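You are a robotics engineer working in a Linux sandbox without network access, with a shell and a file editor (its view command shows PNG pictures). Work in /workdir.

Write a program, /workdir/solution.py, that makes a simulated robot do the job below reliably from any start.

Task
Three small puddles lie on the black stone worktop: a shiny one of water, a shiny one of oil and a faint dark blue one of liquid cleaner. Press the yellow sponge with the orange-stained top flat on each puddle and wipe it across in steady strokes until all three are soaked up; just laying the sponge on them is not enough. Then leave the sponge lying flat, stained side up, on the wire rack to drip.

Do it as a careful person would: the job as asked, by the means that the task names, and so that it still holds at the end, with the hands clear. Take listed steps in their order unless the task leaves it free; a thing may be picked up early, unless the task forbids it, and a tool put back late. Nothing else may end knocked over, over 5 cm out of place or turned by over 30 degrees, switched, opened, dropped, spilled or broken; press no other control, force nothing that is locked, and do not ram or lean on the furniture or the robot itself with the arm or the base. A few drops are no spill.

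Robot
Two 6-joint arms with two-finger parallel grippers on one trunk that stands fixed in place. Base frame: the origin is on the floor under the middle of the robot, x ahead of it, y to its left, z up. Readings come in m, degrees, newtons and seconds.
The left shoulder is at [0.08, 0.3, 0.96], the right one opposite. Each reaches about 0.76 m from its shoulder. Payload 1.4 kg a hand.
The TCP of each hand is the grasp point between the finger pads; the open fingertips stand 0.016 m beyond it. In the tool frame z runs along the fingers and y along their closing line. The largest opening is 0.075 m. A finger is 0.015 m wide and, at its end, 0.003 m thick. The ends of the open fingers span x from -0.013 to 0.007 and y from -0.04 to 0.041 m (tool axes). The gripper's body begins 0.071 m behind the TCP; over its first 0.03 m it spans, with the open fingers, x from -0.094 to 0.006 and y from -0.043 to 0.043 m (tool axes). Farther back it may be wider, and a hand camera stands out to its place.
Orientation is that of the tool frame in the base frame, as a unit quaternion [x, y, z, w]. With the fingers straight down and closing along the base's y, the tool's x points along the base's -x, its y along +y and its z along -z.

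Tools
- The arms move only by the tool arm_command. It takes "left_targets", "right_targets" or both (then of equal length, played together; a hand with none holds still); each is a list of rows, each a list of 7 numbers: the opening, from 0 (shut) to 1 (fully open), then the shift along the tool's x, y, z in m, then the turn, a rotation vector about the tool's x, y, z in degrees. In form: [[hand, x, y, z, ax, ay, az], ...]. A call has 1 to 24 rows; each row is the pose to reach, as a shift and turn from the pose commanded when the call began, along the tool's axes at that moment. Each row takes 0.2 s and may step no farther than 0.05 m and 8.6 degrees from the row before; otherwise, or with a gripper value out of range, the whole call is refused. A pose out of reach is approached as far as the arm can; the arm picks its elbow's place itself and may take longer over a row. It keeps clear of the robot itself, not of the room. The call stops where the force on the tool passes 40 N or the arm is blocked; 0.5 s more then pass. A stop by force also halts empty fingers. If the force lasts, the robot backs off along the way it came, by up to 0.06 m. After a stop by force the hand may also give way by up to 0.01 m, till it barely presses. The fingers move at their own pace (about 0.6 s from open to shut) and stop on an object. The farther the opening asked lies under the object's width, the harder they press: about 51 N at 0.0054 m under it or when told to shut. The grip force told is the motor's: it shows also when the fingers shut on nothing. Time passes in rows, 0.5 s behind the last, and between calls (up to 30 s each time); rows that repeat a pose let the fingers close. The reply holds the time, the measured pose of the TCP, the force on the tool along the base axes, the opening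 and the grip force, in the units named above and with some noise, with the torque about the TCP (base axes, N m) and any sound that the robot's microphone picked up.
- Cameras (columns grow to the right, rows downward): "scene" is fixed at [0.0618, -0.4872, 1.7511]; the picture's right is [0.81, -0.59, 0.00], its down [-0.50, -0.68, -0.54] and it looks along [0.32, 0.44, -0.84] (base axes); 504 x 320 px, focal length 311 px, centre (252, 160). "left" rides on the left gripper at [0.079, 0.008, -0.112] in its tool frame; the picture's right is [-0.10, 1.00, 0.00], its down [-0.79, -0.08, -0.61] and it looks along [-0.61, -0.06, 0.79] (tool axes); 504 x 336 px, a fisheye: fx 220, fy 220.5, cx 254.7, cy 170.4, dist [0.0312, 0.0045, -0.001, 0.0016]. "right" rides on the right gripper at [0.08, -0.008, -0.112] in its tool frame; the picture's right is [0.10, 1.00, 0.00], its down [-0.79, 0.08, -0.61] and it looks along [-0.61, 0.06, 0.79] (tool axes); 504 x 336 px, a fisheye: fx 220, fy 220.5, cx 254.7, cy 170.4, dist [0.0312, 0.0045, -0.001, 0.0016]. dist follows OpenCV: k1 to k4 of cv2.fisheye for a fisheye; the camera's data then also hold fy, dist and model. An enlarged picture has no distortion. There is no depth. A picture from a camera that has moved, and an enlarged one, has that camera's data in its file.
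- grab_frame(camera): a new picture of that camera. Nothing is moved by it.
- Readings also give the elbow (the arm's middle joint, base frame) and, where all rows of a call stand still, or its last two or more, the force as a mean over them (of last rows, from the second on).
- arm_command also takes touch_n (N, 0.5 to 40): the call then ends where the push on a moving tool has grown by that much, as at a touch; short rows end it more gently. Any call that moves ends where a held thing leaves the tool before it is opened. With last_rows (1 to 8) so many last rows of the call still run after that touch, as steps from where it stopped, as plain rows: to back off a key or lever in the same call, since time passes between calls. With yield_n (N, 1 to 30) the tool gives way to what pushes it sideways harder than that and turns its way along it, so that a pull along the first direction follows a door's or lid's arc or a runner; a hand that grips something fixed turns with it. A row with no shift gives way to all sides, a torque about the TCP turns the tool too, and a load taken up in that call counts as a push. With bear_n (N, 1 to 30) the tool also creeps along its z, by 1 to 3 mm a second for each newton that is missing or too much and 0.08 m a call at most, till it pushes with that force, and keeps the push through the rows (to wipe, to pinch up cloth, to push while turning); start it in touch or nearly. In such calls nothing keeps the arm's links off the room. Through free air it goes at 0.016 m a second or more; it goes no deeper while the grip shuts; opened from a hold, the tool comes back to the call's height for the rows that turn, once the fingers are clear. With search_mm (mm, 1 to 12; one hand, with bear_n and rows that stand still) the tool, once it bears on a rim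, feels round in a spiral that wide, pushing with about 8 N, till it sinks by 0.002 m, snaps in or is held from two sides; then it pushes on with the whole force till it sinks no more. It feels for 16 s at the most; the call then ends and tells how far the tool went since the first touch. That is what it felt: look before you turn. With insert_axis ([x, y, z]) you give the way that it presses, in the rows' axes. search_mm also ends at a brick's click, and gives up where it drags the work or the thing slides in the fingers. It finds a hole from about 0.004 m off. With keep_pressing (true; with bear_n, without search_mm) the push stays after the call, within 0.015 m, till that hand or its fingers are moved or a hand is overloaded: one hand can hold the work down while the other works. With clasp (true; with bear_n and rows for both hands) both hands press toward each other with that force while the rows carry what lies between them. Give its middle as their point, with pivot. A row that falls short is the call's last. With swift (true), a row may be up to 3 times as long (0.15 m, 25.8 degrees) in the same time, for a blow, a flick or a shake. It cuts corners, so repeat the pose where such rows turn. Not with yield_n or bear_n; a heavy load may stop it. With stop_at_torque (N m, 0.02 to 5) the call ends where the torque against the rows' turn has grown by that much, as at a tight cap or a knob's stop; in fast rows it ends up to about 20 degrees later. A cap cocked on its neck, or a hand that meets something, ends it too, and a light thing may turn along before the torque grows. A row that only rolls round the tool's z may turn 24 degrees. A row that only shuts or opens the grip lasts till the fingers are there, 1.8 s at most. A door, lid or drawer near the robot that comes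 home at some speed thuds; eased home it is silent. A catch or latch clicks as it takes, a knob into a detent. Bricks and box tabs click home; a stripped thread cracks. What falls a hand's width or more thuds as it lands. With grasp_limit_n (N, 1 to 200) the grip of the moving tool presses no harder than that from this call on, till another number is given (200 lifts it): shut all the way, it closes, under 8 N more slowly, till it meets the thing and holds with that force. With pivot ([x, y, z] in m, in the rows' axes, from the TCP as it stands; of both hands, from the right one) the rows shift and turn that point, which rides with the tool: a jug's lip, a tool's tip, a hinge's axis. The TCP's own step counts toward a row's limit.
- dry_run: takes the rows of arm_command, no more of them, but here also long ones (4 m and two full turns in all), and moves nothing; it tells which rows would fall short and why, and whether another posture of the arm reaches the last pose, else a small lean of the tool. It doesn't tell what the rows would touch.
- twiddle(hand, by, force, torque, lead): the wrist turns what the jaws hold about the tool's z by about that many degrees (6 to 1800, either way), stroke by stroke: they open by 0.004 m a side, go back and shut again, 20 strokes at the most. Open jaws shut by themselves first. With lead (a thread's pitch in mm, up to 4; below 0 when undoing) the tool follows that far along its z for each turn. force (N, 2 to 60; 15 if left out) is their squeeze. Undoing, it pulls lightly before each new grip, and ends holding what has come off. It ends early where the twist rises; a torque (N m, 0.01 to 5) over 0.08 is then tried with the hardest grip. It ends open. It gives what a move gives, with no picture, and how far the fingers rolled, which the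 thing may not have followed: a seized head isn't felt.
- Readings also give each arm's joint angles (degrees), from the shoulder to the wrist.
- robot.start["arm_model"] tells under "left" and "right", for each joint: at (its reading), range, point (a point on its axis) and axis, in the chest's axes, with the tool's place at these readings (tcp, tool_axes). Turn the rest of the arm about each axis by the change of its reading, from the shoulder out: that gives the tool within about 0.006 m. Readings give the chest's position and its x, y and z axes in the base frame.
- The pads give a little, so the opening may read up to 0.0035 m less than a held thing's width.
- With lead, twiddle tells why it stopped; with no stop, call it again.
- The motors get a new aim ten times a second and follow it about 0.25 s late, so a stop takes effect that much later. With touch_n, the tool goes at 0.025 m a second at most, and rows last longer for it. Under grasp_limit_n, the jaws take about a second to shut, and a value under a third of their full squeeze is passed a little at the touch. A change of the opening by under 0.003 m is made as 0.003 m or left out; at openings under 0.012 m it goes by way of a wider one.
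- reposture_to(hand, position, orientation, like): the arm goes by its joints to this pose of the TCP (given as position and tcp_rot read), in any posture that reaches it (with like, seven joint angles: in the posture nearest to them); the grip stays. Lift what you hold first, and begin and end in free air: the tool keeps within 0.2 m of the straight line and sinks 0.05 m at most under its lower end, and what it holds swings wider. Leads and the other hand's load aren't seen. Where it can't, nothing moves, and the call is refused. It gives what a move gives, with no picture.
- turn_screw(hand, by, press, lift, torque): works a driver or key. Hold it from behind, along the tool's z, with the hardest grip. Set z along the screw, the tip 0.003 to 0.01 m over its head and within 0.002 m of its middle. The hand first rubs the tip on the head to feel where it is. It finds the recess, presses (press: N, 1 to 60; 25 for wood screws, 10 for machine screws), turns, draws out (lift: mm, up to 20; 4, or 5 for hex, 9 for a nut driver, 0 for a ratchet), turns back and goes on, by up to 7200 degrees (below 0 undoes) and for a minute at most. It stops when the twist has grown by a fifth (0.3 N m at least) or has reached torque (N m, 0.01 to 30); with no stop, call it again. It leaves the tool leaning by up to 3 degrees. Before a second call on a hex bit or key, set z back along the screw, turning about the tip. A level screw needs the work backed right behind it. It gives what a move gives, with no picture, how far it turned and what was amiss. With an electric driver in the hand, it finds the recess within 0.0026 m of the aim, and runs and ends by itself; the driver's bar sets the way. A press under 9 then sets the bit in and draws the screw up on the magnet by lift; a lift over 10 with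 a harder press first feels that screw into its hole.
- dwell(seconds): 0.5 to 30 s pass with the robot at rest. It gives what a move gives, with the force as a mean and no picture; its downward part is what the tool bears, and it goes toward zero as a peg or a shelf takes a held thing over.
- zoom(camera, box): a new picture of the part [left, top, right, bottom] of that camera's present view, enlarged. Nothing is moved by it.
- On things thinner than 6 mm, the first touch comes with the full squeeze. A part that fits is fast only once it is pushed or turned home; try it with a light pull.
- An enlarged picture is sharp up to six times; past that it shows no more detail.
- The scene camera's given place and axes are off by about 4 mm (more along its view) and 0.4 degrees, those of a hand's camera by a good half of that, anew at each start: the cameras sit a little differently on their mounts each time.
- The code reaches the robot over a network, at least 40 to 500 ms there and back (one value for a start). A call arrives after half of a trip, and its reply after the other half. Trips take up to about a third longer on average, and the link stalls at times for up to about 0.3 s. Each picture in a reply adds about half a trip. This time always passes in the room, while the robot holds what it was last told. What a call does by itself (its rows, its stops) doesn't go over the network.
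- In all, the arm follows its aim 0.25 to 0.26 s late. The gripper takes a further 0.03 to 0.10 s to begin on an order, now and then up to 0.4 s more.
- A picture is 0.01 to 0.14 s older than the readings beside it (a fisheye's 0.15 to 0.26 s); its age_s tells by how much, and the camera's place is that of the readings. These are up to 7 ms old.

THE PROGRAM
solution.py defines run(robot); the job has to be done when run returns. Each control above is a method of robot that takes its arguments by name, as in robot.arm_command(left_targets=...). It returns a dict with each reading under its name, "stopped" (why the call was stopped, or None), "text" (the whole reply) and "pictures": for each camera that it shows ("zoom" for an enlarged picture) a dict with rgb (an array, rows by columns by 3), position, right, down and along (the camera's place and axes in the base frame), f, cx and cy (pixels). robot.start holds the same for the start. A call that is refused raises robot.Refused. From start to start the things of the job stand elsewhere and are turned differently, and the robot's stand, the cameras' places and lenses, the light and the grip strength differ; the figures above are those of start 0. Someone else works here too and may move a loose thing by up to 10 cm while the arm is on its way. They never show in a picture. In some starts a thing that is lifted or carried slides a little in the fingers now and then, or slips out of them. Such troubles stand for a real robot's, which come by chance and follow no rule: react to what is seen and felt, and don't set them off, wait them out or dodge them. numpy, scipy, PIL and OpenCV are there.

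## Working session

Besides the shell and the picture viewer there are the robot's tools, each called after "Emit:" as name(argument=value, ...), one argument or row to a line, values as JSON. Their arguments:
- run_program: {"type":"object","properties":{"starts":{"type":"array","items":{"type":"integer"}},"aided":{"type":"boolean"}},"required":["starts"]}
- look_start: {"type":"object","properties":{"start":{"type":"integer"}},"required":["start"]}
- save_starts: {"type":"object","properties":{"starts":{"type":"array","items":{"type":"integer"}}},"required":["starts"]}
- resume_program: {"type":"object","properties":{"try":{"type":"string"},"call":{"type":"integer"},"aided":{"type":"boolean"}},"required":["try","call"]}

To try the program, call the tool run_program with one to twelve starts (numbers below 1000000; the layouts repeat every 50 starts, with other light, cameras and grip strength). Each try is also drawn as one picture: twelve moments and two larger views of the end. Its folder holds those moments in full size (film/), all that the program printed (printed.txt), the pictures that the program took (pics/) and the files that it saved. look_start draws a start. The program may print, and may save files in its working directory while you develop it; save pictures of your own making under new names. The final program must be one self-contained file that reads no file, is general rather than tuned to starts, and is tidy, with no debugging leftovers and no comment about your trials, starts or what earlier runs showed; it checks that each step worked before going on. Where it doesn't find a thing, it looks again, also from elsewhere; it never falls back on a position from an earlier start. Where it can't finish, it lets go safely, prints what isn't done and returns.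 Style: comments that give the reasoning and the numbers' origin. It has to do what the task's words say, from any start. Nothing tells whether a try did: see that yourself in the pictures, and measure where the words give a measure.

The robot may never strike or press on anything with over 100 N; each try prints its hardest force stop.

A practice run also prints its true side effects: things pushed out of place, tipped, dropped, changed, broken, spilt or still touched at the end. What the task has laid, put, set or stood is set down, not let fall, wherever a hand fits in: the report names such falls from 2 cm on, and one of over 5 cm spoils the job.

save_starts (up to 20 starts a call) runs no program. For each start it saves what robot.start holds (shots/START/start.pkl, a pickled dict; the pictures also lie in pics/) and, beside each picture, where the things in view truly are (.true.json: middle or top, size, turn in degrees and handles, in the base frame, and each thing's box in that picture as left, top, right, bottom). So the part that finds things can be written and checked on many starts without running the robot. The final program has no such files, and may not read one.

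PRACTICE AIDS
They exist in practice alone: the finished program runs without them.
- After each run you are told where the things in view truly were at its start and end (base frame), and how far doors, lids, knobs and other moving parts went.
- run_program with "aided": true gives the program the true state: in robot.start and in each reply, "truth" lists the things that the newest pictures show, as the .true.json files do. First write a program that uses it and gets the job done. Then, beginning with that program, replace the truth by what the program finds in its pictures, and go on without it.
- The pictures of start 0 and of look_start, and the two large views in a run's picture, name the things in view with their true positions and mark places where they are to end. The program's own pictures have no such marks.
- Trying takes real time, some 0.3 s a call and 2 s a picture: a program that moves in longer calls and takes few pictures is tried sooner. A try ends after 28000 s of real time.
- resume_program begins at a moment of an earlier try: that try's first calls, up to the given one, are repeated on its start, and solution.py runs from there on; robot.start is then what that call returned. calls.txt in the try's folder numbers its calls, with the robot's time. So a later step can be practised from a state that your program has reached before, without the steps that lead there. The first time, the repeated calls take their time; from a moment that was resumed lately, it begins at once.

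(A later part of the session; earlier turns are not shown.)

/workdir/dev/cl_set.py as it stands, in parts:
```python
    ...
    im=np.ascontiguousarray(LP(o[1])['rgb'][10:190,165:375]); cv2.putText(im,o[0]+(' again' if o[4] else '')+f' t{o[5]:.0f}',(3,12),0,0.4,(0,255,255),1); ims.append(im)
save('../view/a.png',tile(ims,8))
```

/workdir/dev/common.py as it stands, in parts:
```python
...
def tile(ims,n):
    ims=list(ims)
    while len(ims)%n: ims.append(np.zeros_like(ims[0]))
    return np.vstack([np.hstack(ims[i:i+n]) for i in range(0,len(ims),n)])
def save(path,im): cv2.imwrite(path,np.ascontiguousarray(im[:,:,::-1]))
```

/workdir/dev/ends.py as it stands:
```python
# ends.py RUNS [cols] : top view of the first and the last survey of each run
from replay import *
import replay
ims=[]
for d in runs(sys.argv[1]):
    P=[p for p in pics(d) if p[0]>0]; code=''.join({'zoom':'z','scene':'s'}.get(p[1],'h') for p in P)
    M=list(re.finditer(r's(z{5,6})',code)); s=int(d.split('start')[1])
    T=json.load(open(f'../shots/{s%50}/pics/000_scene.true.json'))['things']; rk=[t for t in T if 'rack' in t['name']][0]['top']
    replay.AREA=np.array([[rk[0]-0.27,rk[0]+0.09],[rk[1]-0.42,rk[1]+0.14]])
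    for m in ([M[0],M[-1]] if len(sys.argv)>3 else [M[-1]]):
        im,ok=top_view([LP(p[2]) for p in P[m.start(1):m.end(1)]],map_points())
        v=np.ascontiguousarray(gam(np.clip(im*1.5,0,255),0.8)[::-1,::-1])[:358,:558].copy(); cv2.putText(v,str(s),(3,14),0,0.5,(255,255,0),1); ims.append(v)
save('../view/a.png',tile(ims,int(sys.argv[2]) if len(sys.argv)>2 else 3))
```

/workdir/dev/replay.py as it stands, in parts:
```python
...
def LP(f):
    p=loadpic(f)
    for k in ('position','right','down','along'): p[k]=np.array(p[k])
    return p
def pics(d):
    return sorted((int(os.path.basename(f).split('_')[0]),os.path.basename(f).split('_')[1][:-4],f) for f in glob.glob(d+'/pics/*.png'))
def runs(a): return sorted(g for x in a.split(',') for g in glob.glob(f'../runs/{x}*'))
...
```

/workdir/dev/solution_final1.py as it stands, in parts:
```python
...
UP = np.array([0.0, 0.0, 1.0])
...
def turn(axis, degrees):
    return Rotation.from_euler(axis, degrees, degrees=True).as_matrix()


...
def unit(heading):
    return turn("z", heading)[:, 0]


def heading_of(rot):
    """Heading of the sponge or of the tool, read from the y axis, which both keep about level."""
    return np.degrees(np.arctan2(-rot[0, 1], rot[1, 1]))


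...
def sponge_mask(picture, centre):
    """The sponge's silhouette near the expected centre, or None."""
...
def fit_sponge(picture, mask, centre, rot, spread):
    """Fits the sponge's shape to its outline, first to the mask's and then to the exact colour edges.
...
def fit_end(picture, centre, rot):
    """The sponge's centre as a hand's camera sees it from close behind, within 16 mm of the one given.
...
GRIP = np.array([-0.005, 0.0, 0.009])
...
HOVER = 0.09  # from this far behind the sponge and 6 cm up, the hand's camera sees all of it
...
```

View /workdir/view/e.png

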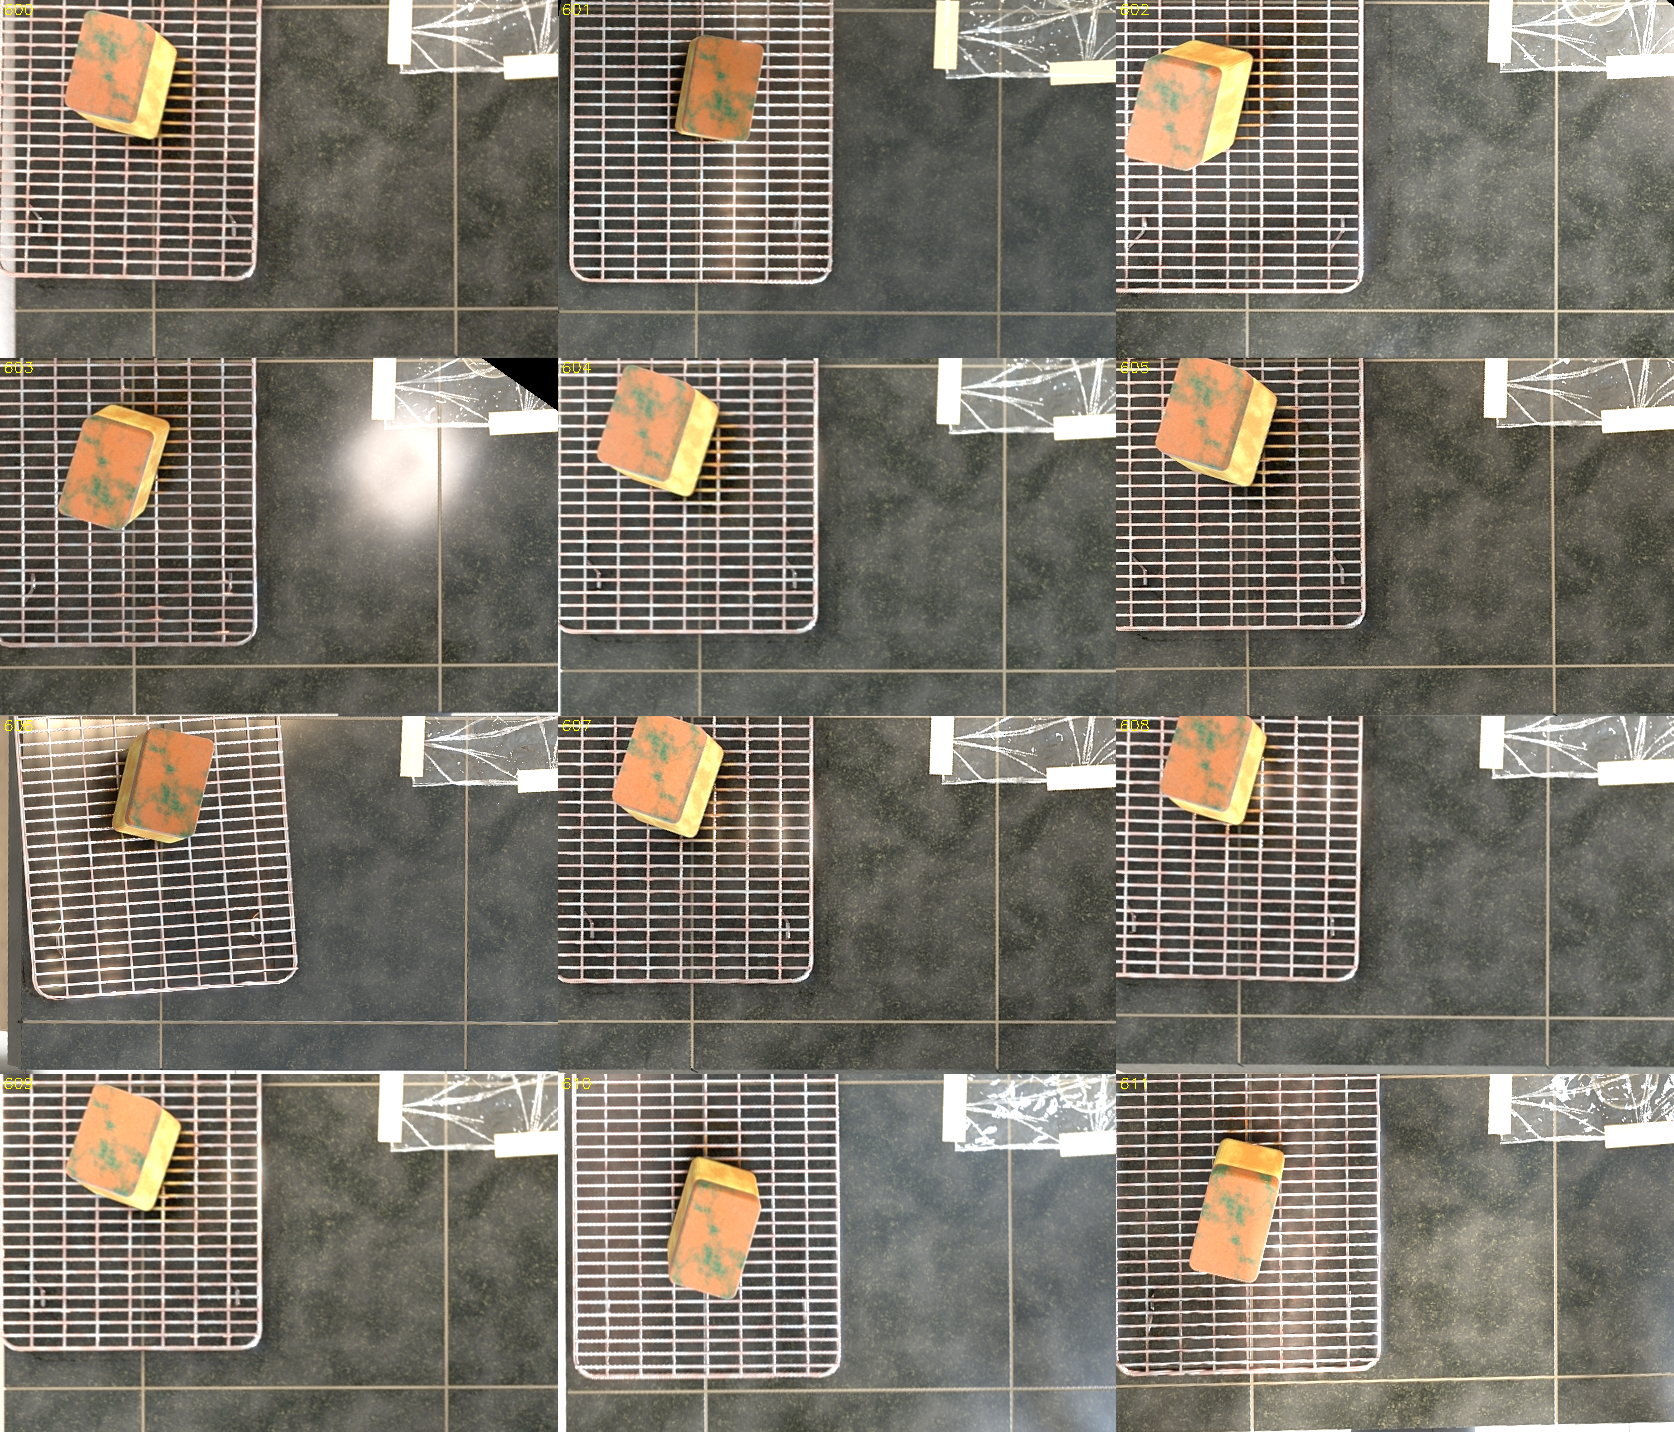

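View /workdir/view/a.png

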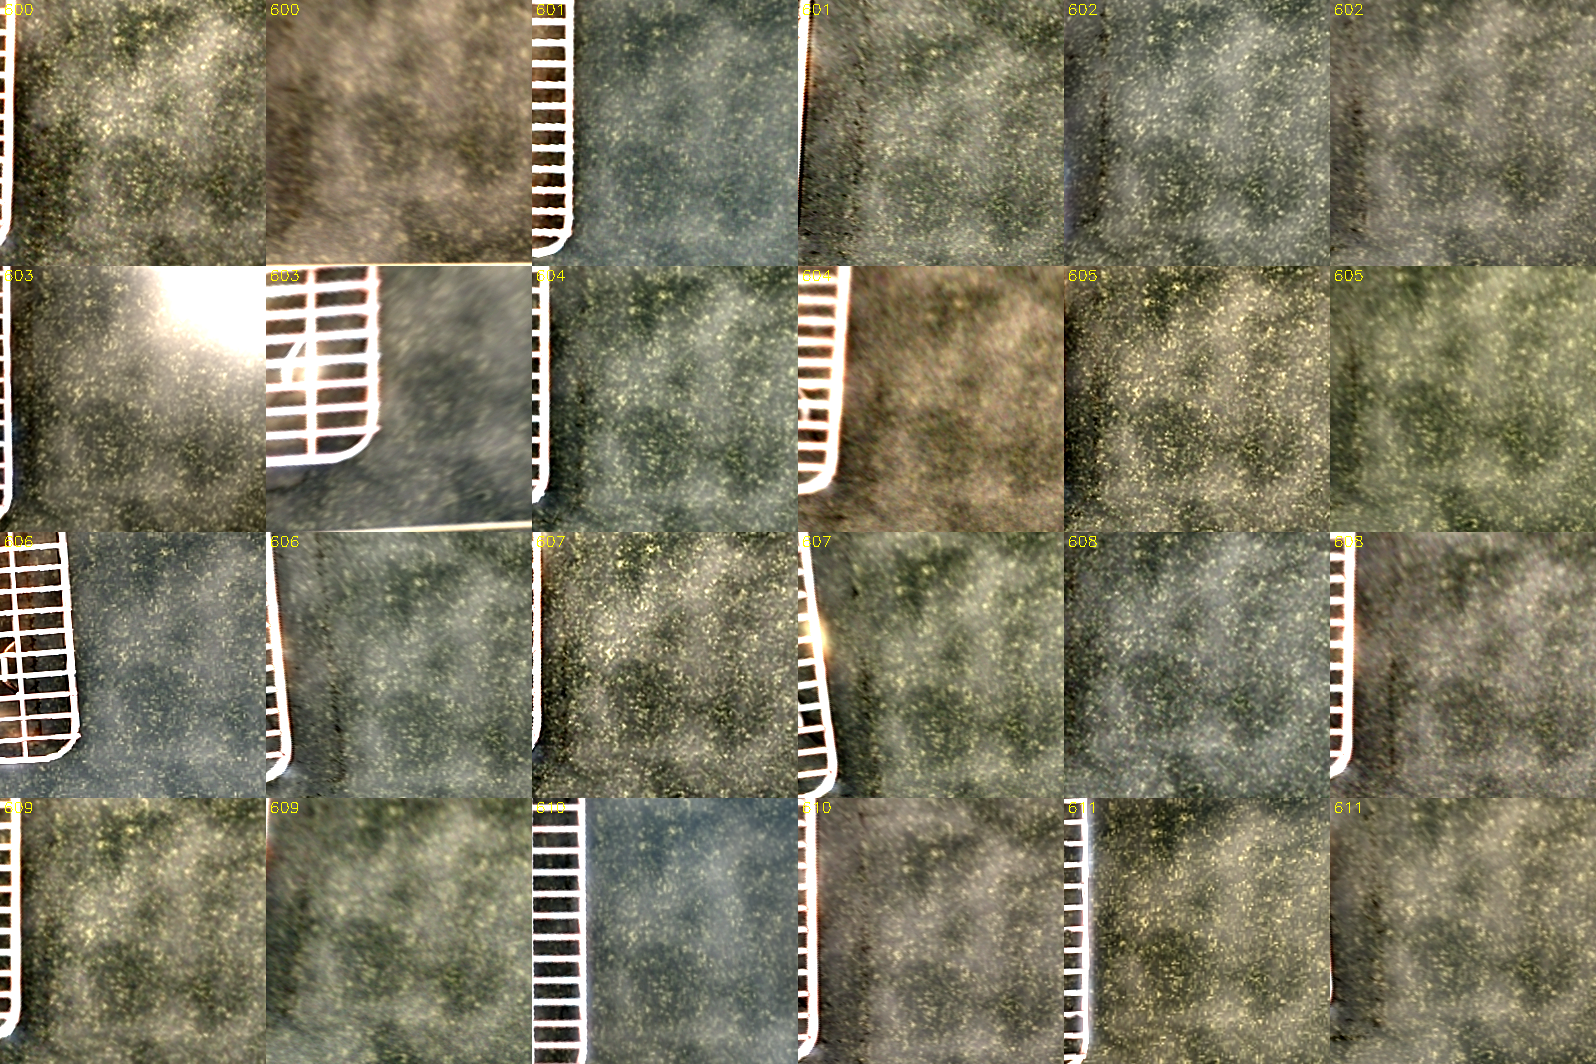

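```bash
cd /workdir/dev; python ends.py 061_start603,061_start608,061_start607 2 both; ls ../runs/061_start603 ../runs/061_start603/film; head -20 ../runs/061_start603/calls.txt; grep -c . ../runs/061*/calls.txt; grep -i -h "left the tool\|stopp\|thud" ../runs/061*/calls.txt | head
```

```text
../runs/061_start603:
calls.txt
film
film.png
pics
printed.txt
solution.py

../runs/061_start603/film:
00_0s.png
01_45s.png
02_76s.png
03_124s.png
04_180s.png
05_228s.png
06_295s.png
07_345s.png
08_398s.png
09_469s.png
10_523s.png
11_591s.png
1 2.2 s arm_command
2 5.8 s arm_command
3 8.2 s arm_command
4 11.7 s arm_command
5 12.0 s grab_frame
6 12.3 s zoom
7 12.7 s zoom
8 13.1 s zoom
9 13.4 s zoom
10 13.7 s zoom
11 14.1 s zoom
12 14.8 s zoom
13 19.1 s arm_command
14 20.9 s arm_command
15 21.1 s grab_frame
16 21.4 s zoom
17 21.8 s zoom
18 25.0 s arm_command
19 26.9 s arm_command
20 27.2 s grab_frame
../runs/061_start600/calls.txt:378
../runs/061_start601/calls.txt:422
../runs/061_start602/calls.txt:371
../runs/061_start603/calls.txt:453
../runs/061_start604/calls.txt:399
../runs/061_start605/calls.txt:445
../runs/061_start606/calls.txt:430
../runs/061_start607/calls.txt:435
../runs/061_start608/calls.txt:516
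../runs/061_start609/calls.txt:381
../runs/061_start610/calls.txt:380
../runs/061_start611/calls.txt:413
```

View /workdir/view/a.png

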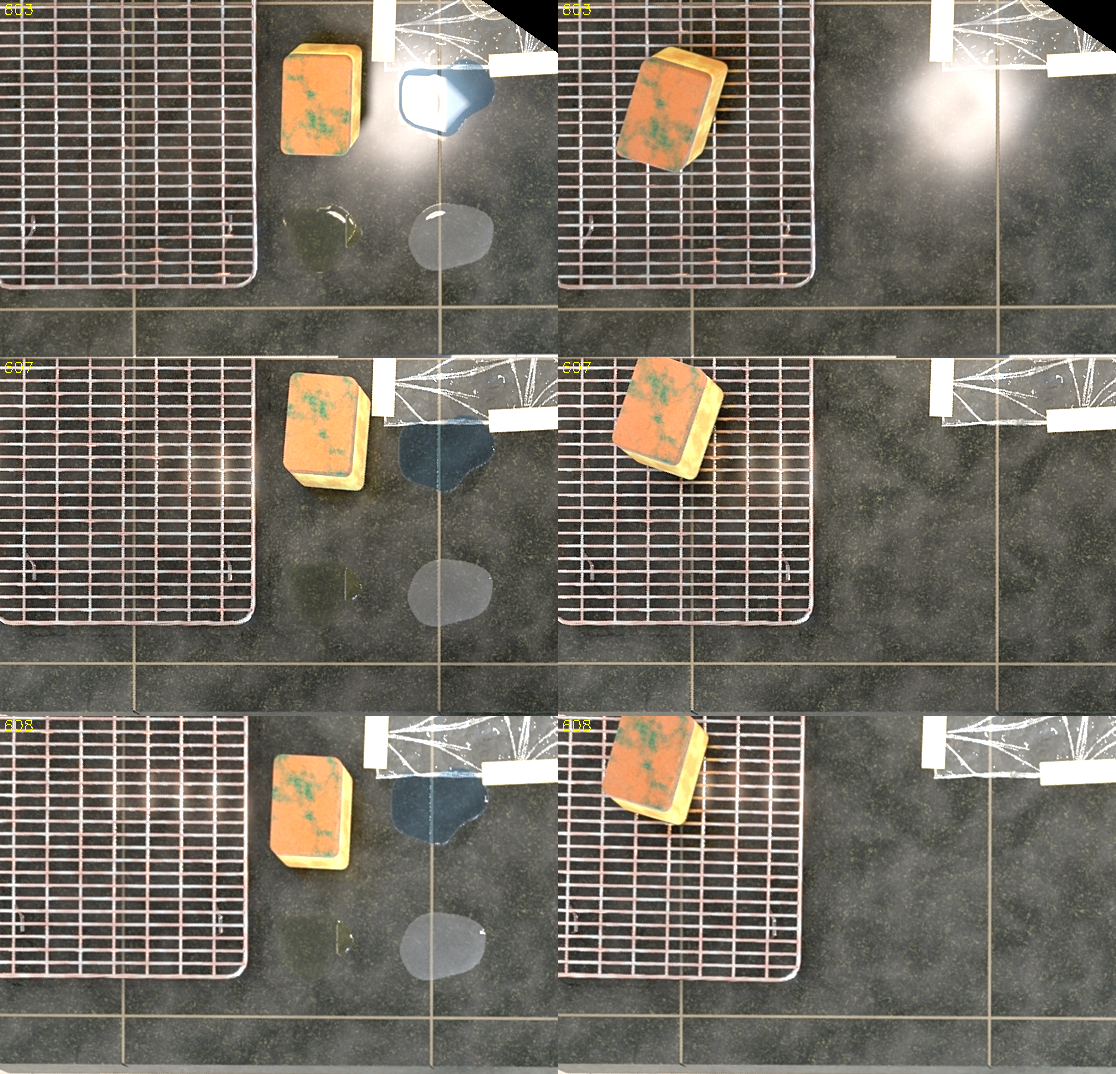

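```bash
cd /workdir/dev; cat > t_seq.py <<'E'
# t_seq.py RUNS : the order of surveys (S), rack checks (c), hand looks (V), hover looks (o), end looks (.) from the pictures
from replay import *
for d in runs(sys.argv[1]):
    P=[p for p in pics(d) if p[0]>0]; code=''.join({'zoom':'z','scene':'s','left':'l','right':'r'}[p[1]] for p in P)
    code=re.sub(r'sz{5,9}',' S',code); code=re.sub(r'([lr])zz+',lambda m:'V',code); code=re.sub(r'([lr])z',lambda m:m[1].upper(),code)
    code=code.replace('s','c'); code=re.sub(r'([lr])\1*',lambda m:str(len(m[0])),code)
    print(d[-3:],code)
E
python t_seq.py 061
```

```text
600  SV SR9c1c1c1c2c1c1c2c1c1c1c1c2c2c2c2c2c4R SV SR9R SL17L S
601  SV SR10c2c2c2c2c1c1c2c1c1c1c2c2c2c2c2c2c4R SV SR9R SL17L S
602  SV SR10c2c2c2c2c1c1c2c1c1c1c2c2c2c2c2c2c4R SV SR9R SL17L S
603  SVVV SR9R SR11c1c2c2c2c1c1c2c1c1c1c2c2c2c2c2c2c5R SVVV SR9R SL16L S
604  SV SR11c1c1c1c2c1c1c2c1c1c1c1c2c2c2c2c2c4R SV SR8R SL16L S
605  SV SR SR10c1c2c2c2c1c1c2c1c1c1c1c2c2c2c3c3c5R SV SR9R SL SL17L S
606  SV SR10R SR10c2c1c1c2c1c1c2c1c1c1c2c2c2c2c2c2c4R SV SR8R SL17L S
607  SV SR13c2c3c3c3c2c2c3c2c2c2c2c3c3c3c4c3c6R SV SR9R SL16L S
608  SV SR SR12c2c1c1c2c2c2c2c1c1c1c2c2c2c2c2c2c4R SV SR8R SL12L SL10L SL16L S
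609  SV SR10c1c1c1c2c1c1c2c1c1c1c1c2c2c2c2c2c5R SV SR9R SL16L S
610  SV SR9c1c2c2c2c1c1c2c1c1c1c1c2c2c2c2c2c5R SV SR8R SL16L S
611  SV SR10c4c3c1c2c1c1c2c1c1c1c5c3c2c2c2c2c4R SV SR9R SL19L S
```

```bash
cd /workdir/dev; sed -n 1,12p replay.py; ls ../runs/061_start608/pics | grep png | tail -130 | tr '\n' ' '; cat ../runs/061_start608/pics/$(ls ../runs/061_start608/pics | grep left.json | tail -1)
```

```text
# offline replay of the looking steps from a run's pictures
import glob,os,pickle,sys,json,re,time
from common import loadpic,tile,save,gam
for f in ['a_base','dev','b_sponge','c_map','d_puddle','e_scene','f_grip','g_job']: exec(open(f'parts/{f}.py').read())
LOG=[]
def log(*a): LOG.append([np.round(np.asarray(x,float),4).tolist() if isinstance(x,(np.ndarray,float,np.floating)) else x for x in a])
def LP(f):
    p=loadpic(f)
    for k in ('position','right','down','along'): p[k]=np.array(p[k])
    return p
def pics(d):
    return sorted((int(os.path.basename(f).split('_')[0]),os.path.basename(f).split('_')[1][:-4],f) for f in glob.glob(d+'/pics/*.png'))
284_right.png 293_scene.png 294_right.png 296_right.png 306_scene.png 307_right.png 309_right.png 319_right.png 322_right.png 330_right.png 331_zoom.png 333_scene.png 334_zoom.png 335_zoom.png 336_zoom.png 337_zoom.png 338_zoom.png 339_zoom.png 340_zoom.png 341_zoom.png 344_right.png 345_zoom.png 346_zoom.png 348_scene.png 349_zoom.png 350_zoom.png 351_zoom.png 352_zoom.png 353_zoom.png 354_zoom.png 355_zoom.png 356_zoom.png 359_right.png 360_zoom.png 362_right.png 364_right.png 366_right.png 368_right.png 370_right.png 373_right.png 375_right.png 377_right.png 387_right.png 388_zoom.png 392_scene.png 393_zoom.png 394_zoom.png 395_zoom.png 396_zoom.png 397_zoom.png 398_zoom.png 399_zoom.png 400_zoom.png 403_left.png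 404_zoom.png 406_left.png 408_left.png 410_left.png 412_left.png 414_left.png 416_left.png 419_left.png 421_left.png 423_left.png 425_left.png 427_left.png 430_left.png 436_left.png 437_zoom.png 443_scene.png 444_zoom.png 445_zoom.png 446_zoom.png 447_zoom.png 448_zoom.png 449_zoom.png 450_zoom.png 451_zoom.png 454_left.png 455_zoom.png 457_left.png 459_left.png 461_left.png 463_left.png 465_left.png 467_left.png 469_left.png 472_left.png 474_left.png 476_left.png 482_left.png 483_zoom.png 487_scene.png 488_zoom.png 489_zoom.png 490_zoom.png 491_zoom.png 492_zoom.png 493_zoom.png 494_zoom.png 495_zoom.png 498_left.png 499_zoom.png 501_left.png 503_left.png 505_left.png 507_left.png 509_left.png 511_left.png 513_left.png 515_left.png 518_left.png 520_left.png 523_left.png 526_left.png 528_left.png 530_left.png 532_left.png 534_left.png 542_left.png 543_zoom.png 545_scene.png 546_zoom.png 547_zoom.png 548_zoom.png 549_zoom.png 550_zoom.png 551_zoom.png 552_zoom.png 553_zoom.png {"position": [0.4406, 0.1988, 1.0224], "right": [0.3656, 0.9264, 0.0896], "down": [0.0824, -0.1281, 0.9884], "along": [0.9271, -0.354, -0.1232], "f": 220.0, "cx": 254.7, "cy": 170.4, "fy": 220.5, "dist": [0.0312, 0.0045, -0.001, 0.0016], "model": "fisheye", "age_s": 0.205}
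```

View /workdir/runs/061_start608/film.png

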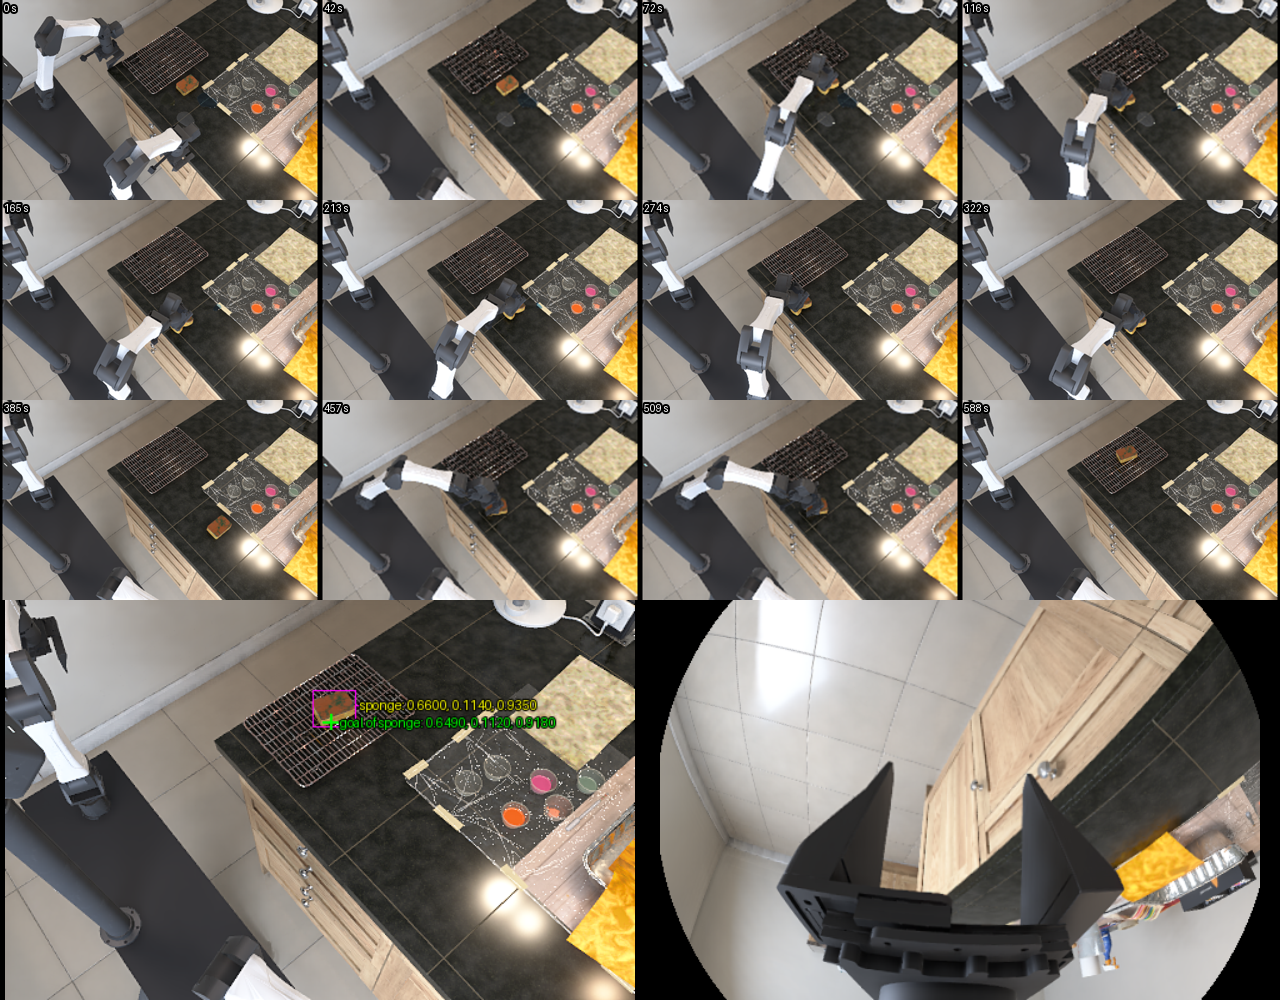

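```bash
cd /workdir/dev; cat > t_show.py <<'E'
from replay import *
d=runs(sys.argv[1])[0]; want=[int(x) for x in sys.argv[2].split(',')]; ims=[]
for n,k,f in pics(d):
    if n in want:
        p=LP(f); v=np.ascontiguousarray(p['rgb'][:336,:504]); v=cv2.resize(v,(420,280)); cv2.putText(v,f"{n} {np.round(p['position'],3)}",(3,14),0,0.45,(255,255,0),1); ims.append(v)
save('../view/a.png',tile(ims,int(sys.argv[3]) if len(sys.argv)>3 else 4))
E
python t_show.py 061_start608 419,421,423,425,427,430,436,437,467,469,472,474,476,482,483,513,515,518,520,523; sed -n 392,480p ../runs/061_start608/calls.txt | tr '\n' ';'
```

```text
392 463.3 s arm_command;393 463.5 s grab_frame;394 464.6 s arm_command;395 465.5 s arm_command;396 465.6 s grab_frame;397 466.7 s arm_command;398 467.5 s arm_command;399 469.0 s arm_command;400 471.6 s arm_command;401 473.8 s arm_command;402 474.0 s grab_frame;403 474.2 s zoom;404 475.5 s arm_command;405 476.4 s arm_command;406 481.8 s arm_command;407 482.9 s arm_command;408 483.0 s grab_frame;409 483.2 s zoom;410 483.4 s zoom;411 483.6 s zoom;412 483.8 s zoom;413 484.0 s zoom;414 484.2 s zoom;415 484.9 s zoom;416 485.4 s zoom;417 490.6 s arm_command;418 493.0 s arm_command;419 493.2 s grab_frame;420 493.4 s zoom;421 495.9 s arm_command;422 496.0 s grab_frame;423 497.7 s arm_command;424 497.9 s grab_frame;425 499.8 s arm_command;426 499.9 s grab_frame;427 501.6 s arm_command;428 501.8 s grab_frame;429 503.7 s arm_command;430 503.8 s grab_frame;431 505.7 s arm_command;432 505.9 s grab_frame;433 507.4 s arm_command;434 507.5 s grab_frame;435 509.0 s arm_command;436 509.2 s grab_frame;437 510.4 s arm_command;438 510.5 s grab_frame;439 511.4 s arm_command;440 511.5 s grab_frame;441 512.7 s arm_command;442 513.5 s arm_command;443 515.0 s arm_command;444 517.9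 s arm_command;445 520.2 s arm_command;446 520.3 s grab_frame;447 520.6 s zoom;448 521.6 s arm_command;449 527.1 s arm_command;450 528.2 s arm_command;451 528.4 s grab_frame;452 528.6 s zoom;453 528.8 s zoom;454 529.0 s zoom;455 529.2 s zoom;456 529.4 s zoom;457 529.6 s zoom;458 530.3 s zoom;459 530.7 s zoom;460 535.9 s arm_command;461 538.4 s arm_command;462 538.5 s grab_frame;463 538.7 s zoom;464 541.2 s arm_command;465 541.3 s grab_frame;466 543.0 s arm_command;467 543.1 s grab_frame;468 545.0 s arm_command;469 545.2 s grab_frame;470 546.7 s arm_command;471 546.8 s grab_frame;472 548.5 s arm_command;473 548.7 s grab_frame;474 550.6 s arm_command;475 550.8 s grab_frame;476 552.7 s arm_command;477 552.9 s grab_frame;478 554.4 s arm_command;479 554.5 s grab_frame;480 556.2 s arm_command;
```

View /workdir/view/a.png

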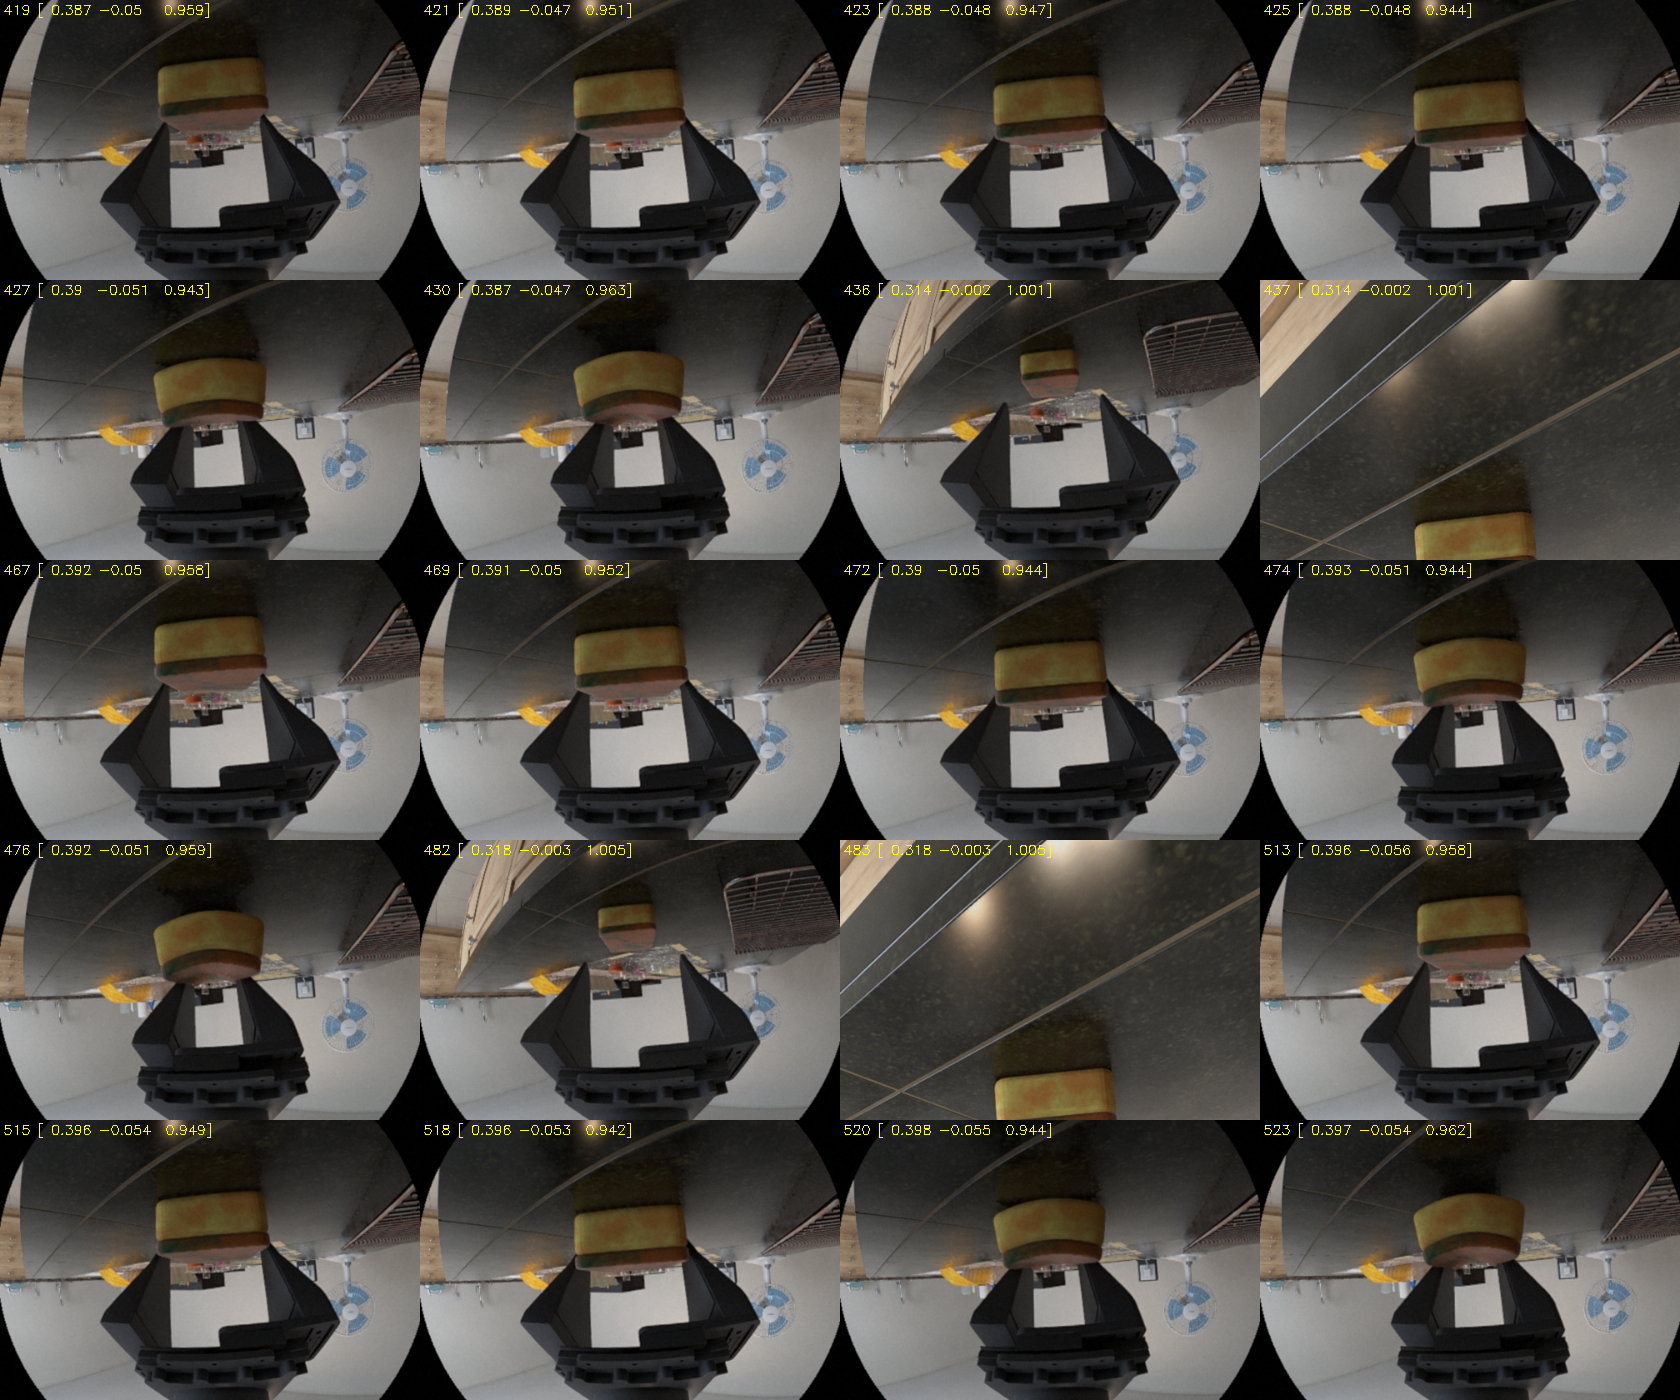

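```bash
cd /workdir/dev; cat > t_chk.py <<'E'
from replay import *
d=runs(sys.argv[1])[0]; lo,hi=int(sys.argv[2]),int(sys.argv[3])
P=[(n,k,LP(f)) for n,k,f in pics(d) if lo<=n<=hi]
hand=P[0][1]; s=1 if hand=='left' else -1
def tool(p):
    # tool pose from the camera's pose and its nominal mount
    M=np.array([[-0.10*s,1.0,0.0],[-0.79,-0.08*s,-0.61],[-0.61,-0.06*s,0.79]]).T
    u,_,vt=np.linalg.svd(np.c_[p['right'],p['down'],p['along']]@M.T); R=u@vt
    return p['position']-R@[0.079,0.008*s,-0.112],R
whole,zoom=P[0][2],P[1][2]
pos,rot=tool(whole); hd=heading_of(rot); axes=turn('z',hd)
centre=pos+HOVER*unit(hd)-0.06*UP-axes@GRIP
fits=[fit_sponge(p,m,centre,axes,[0.02,0.02,0.015,4,4,8]) for p in (whole,zoom) if (m:=sponge_mask(p,centre)) is not None]
seen,axes,share=max(fits,key=lambda f:f[2]); print('hover',seen.round(4),share)
last=None
for n,k,p in P[2:]:
    if k!=hand: continue
    pos,rot=tool(p)
    if n>int(sys.argv[4]):
        c,a=pos+rot@last,rot@ax
    else: c,a=seen,axes
    try: now=fit_end(p,c,a)
    except Setback as e: print(n,'SETBACK',e,STRENGTH[-3:]); continue
    rel=rot.T@(now-pos)
    if n==int(sys.argv[4]): first=rel; ax=rot.T@axes
    print(n,now.round(4),(a.T@(pos-now)-GRIP).round(4),STRENGTH[-3:], (ax.T@(rel-first)).round(4) if n>int(sys.argv[4]) else '')
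    seen=now; last=rel
E
python t_chk.py 061_start608 403 430 427; python t_chk.py 061_start608 454 476 474;  python t_chk.py 061_start608 498 534 520; grep -n "STRENGTH" parts/*.py
```

```text
hover [ 0.4978 -0.1279  0.913 ] 0.9833333333333333
406 [ 0.501  -0.1323  0.9102] [-0.0949 -0.0004  0.0251] [0.089, 0.036, 0.061] 
408 [ 0.5025 -0.1313  0.9113] [-0.0825 -0.0046  0.01  ] [0.099, 0.035, 0.071] 
410 [ 0.5037 -0.1295  0.9121] [-0.0631 -0.0054  0.0159] [0.124, 0.037, 0.08] 
412 [ 0.5027 -0.1288  0.9121] [-0.0611 -0.002   0.0157] [0.112, 0.039, 0.074] 
414 [ 0.5035 -0.1286  0.9128] [-0.0456 -0.0017  0.0162] [0.119, 0.044, 0.076] 
416 [ 0.5044 -0.1282  0.9134] [-0.0215 -0.0032  0.0144] [0.141, 0.051, 0.083] 
419 [ 0.5042 -0.1272  0.9144] [-0.0013 -0.003   0.0151] [0.151, 0.061, 0.096] 
421 [ 0.5046 -0.1278  0.914 ] [-0.0015 -0.      0.0078] [0.159, 0.059, 0.097] 
423 [ 0.5042 -0.1284  0.9139] [-0.001  -0.0001  0.0036] [0.181, 0.053, 0.104] 
425 [ 0.504  -0.1288  0.9137] [-0.001  -0.0003  0.0004] [0.191, 0.055, 0.101] 
427 [ 0.5055 -0.1298  0.9128] [ 0.001  -0.0013  0.0036] [0.15, 0.048, 0.076] 
430 [ 0.5022 -0.1256  0.923 ] [-0.0001 -0.0009  0.0088] [0.112, 0.047, 0.082] [ 0.0011 -0.0004 -0.0052]
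hover [ 0.4993 -0.129   0.9129] 1.0
457 [ 0.5026 -0.1331  0.9108] [-0.0929 -0.0023  0.0252] [0.089, 0.034, 0.071] 
459 [ 0.5063 -0.1326  0.9106] [-0.0873 -0.005   0.0078] [0.096, 0.036, 0.074] 
461 [ 0.5051 -0.1303  0.9122] [-0.0583 -0.0033  0.0182] [0.109, 0.038, 0.073] 
463 [ 0.5059 -0.1301  0.9126] [-0.0449 -0.0032  0.0146] [0.124, 0.043, 0.076] 
465 [ 0.5057 -0.1287  0.9134] [-0.0223 -0.0026  0.0154] [0.134, 0.048, 0.082] 
467 [ 0.5064 -0.1285  0.9142] [ 0.0004 -0.0012  0.0153] [0.155, 0.061, 0.089] 
469 [ 0.5061 -0.1289  0.914 ] [ 0.0005 -0.0011  0.009 ] [0.164, 0.059, 0.102] 
472 [ 0.5066 -0.1295  0.9141] [-0.0009 -0.0007  0.0002] [0.189, 0.056, 0.112] 
474 [ 0.5092 -0.1308  0.9125] [-0.001  -0.0017  0.0039] [0.151, 0.044, 0.076] 
476 SETBACK the sponge isn't in front of the hand's camera [0.076, 0.164, 0.008]
hover [ 0.5055 -0.1339  0.9129] 0.9916666666666667
501 [ 0.5071 -0.1379  0.9107] [-0.0932  0.0011  0.0205] [0.097, 0.034, 0.066] 
503 [ 0.5096 -0.138   0.9109] [-0.0858 -0.0024  0.0087] [0.097, 0.033, 0.073] 
505 [ 0.5091 -0.1344  0.912 ] [-0.0595 -0.0067  0.0183] [0.108, 0.037, 0.069] 
507 [ 0.5097 -0.1346  0.9124] [-0.0589 -0.0018  0.0179] [0.109, 0.038, 0.07] 
509 [ 0.51   -0.1342  0.9126] [-0.0457 -0.0033  0.0169] [0.116, 0.041, 0.076] 
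511 [ 0.5105 -0.1334  0.9132] [-0.0228 -0.0009  0.0155] [0.135, 0.048, 0.08] 
513 [ 0.5108 -0.1325  0.9145] [ 0.0012 -0.0032  0.0153] [0.153, 0.065, 0.095] 
515 [ 0.5112 -0.1332  0.9144] [ 0.     -0.0019  0.0054] [0.182, 0.061, 0.102] 
518 [ 0.5111 -0.1334  0.9143] [-0.0002 -0.0007 -0.0026] [0.188, 0.054, 0.106] 
520 [ 0.5123 -0.1355  0.9131] [ 0.0006 -0.001   0.0034] [0.149, 0.046, 0.092] 
523 SETBACK the sponge isn't in front of the hand's camera [0.092, 0.128, 0.008]
526 [ 0.5333 -0.0875  0.9503] [-0.0006 -0.0011  0.0071] [0.105, 0.043, 0.075] [ 0.0011  0.     -0.0037]
528 [ 0.5571 -0.0452  0.9453] [-0.0006 -0.0011  0.0076] [0.105, 0.042, 0.071] [ 0.0011  0.     -0.0042]
530 [ 0.5817 -0.0022  0.9441] [-0.0006 -0.0011  0.0074] [0.113, 0.044, 0.074] [ 0.0011  0.     -0.004 ]
532 [0.6048 0.0405 0.9441] [-0.0006 -0.0011  0.0074] [0.114, 0.044, 0.071] [ 0.0011  0.     -0.004 ]
534 [0.6299 0.0829 0.9555] [-0.0009 -0.0009  0.0075] [0.107, 0.041, 0.07] [ 0.0015 -0.0001 -0.004 ]
parts/b_sponge.py:165:        STRENGTH.append(round(float(-slope.min()), 3))  # DEV
parts/dev.py:34:STRENGTH=[]
parts/f_grip.py:108:        log("slid", slid, STRENGTH[-3:])  # DEV
parts/g_job.py:90:        log("  end", axes.T @ (now - first), axes.T @ (arm.pos - now) - GRIP, STRENGTH[-3:])  # DEV
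```

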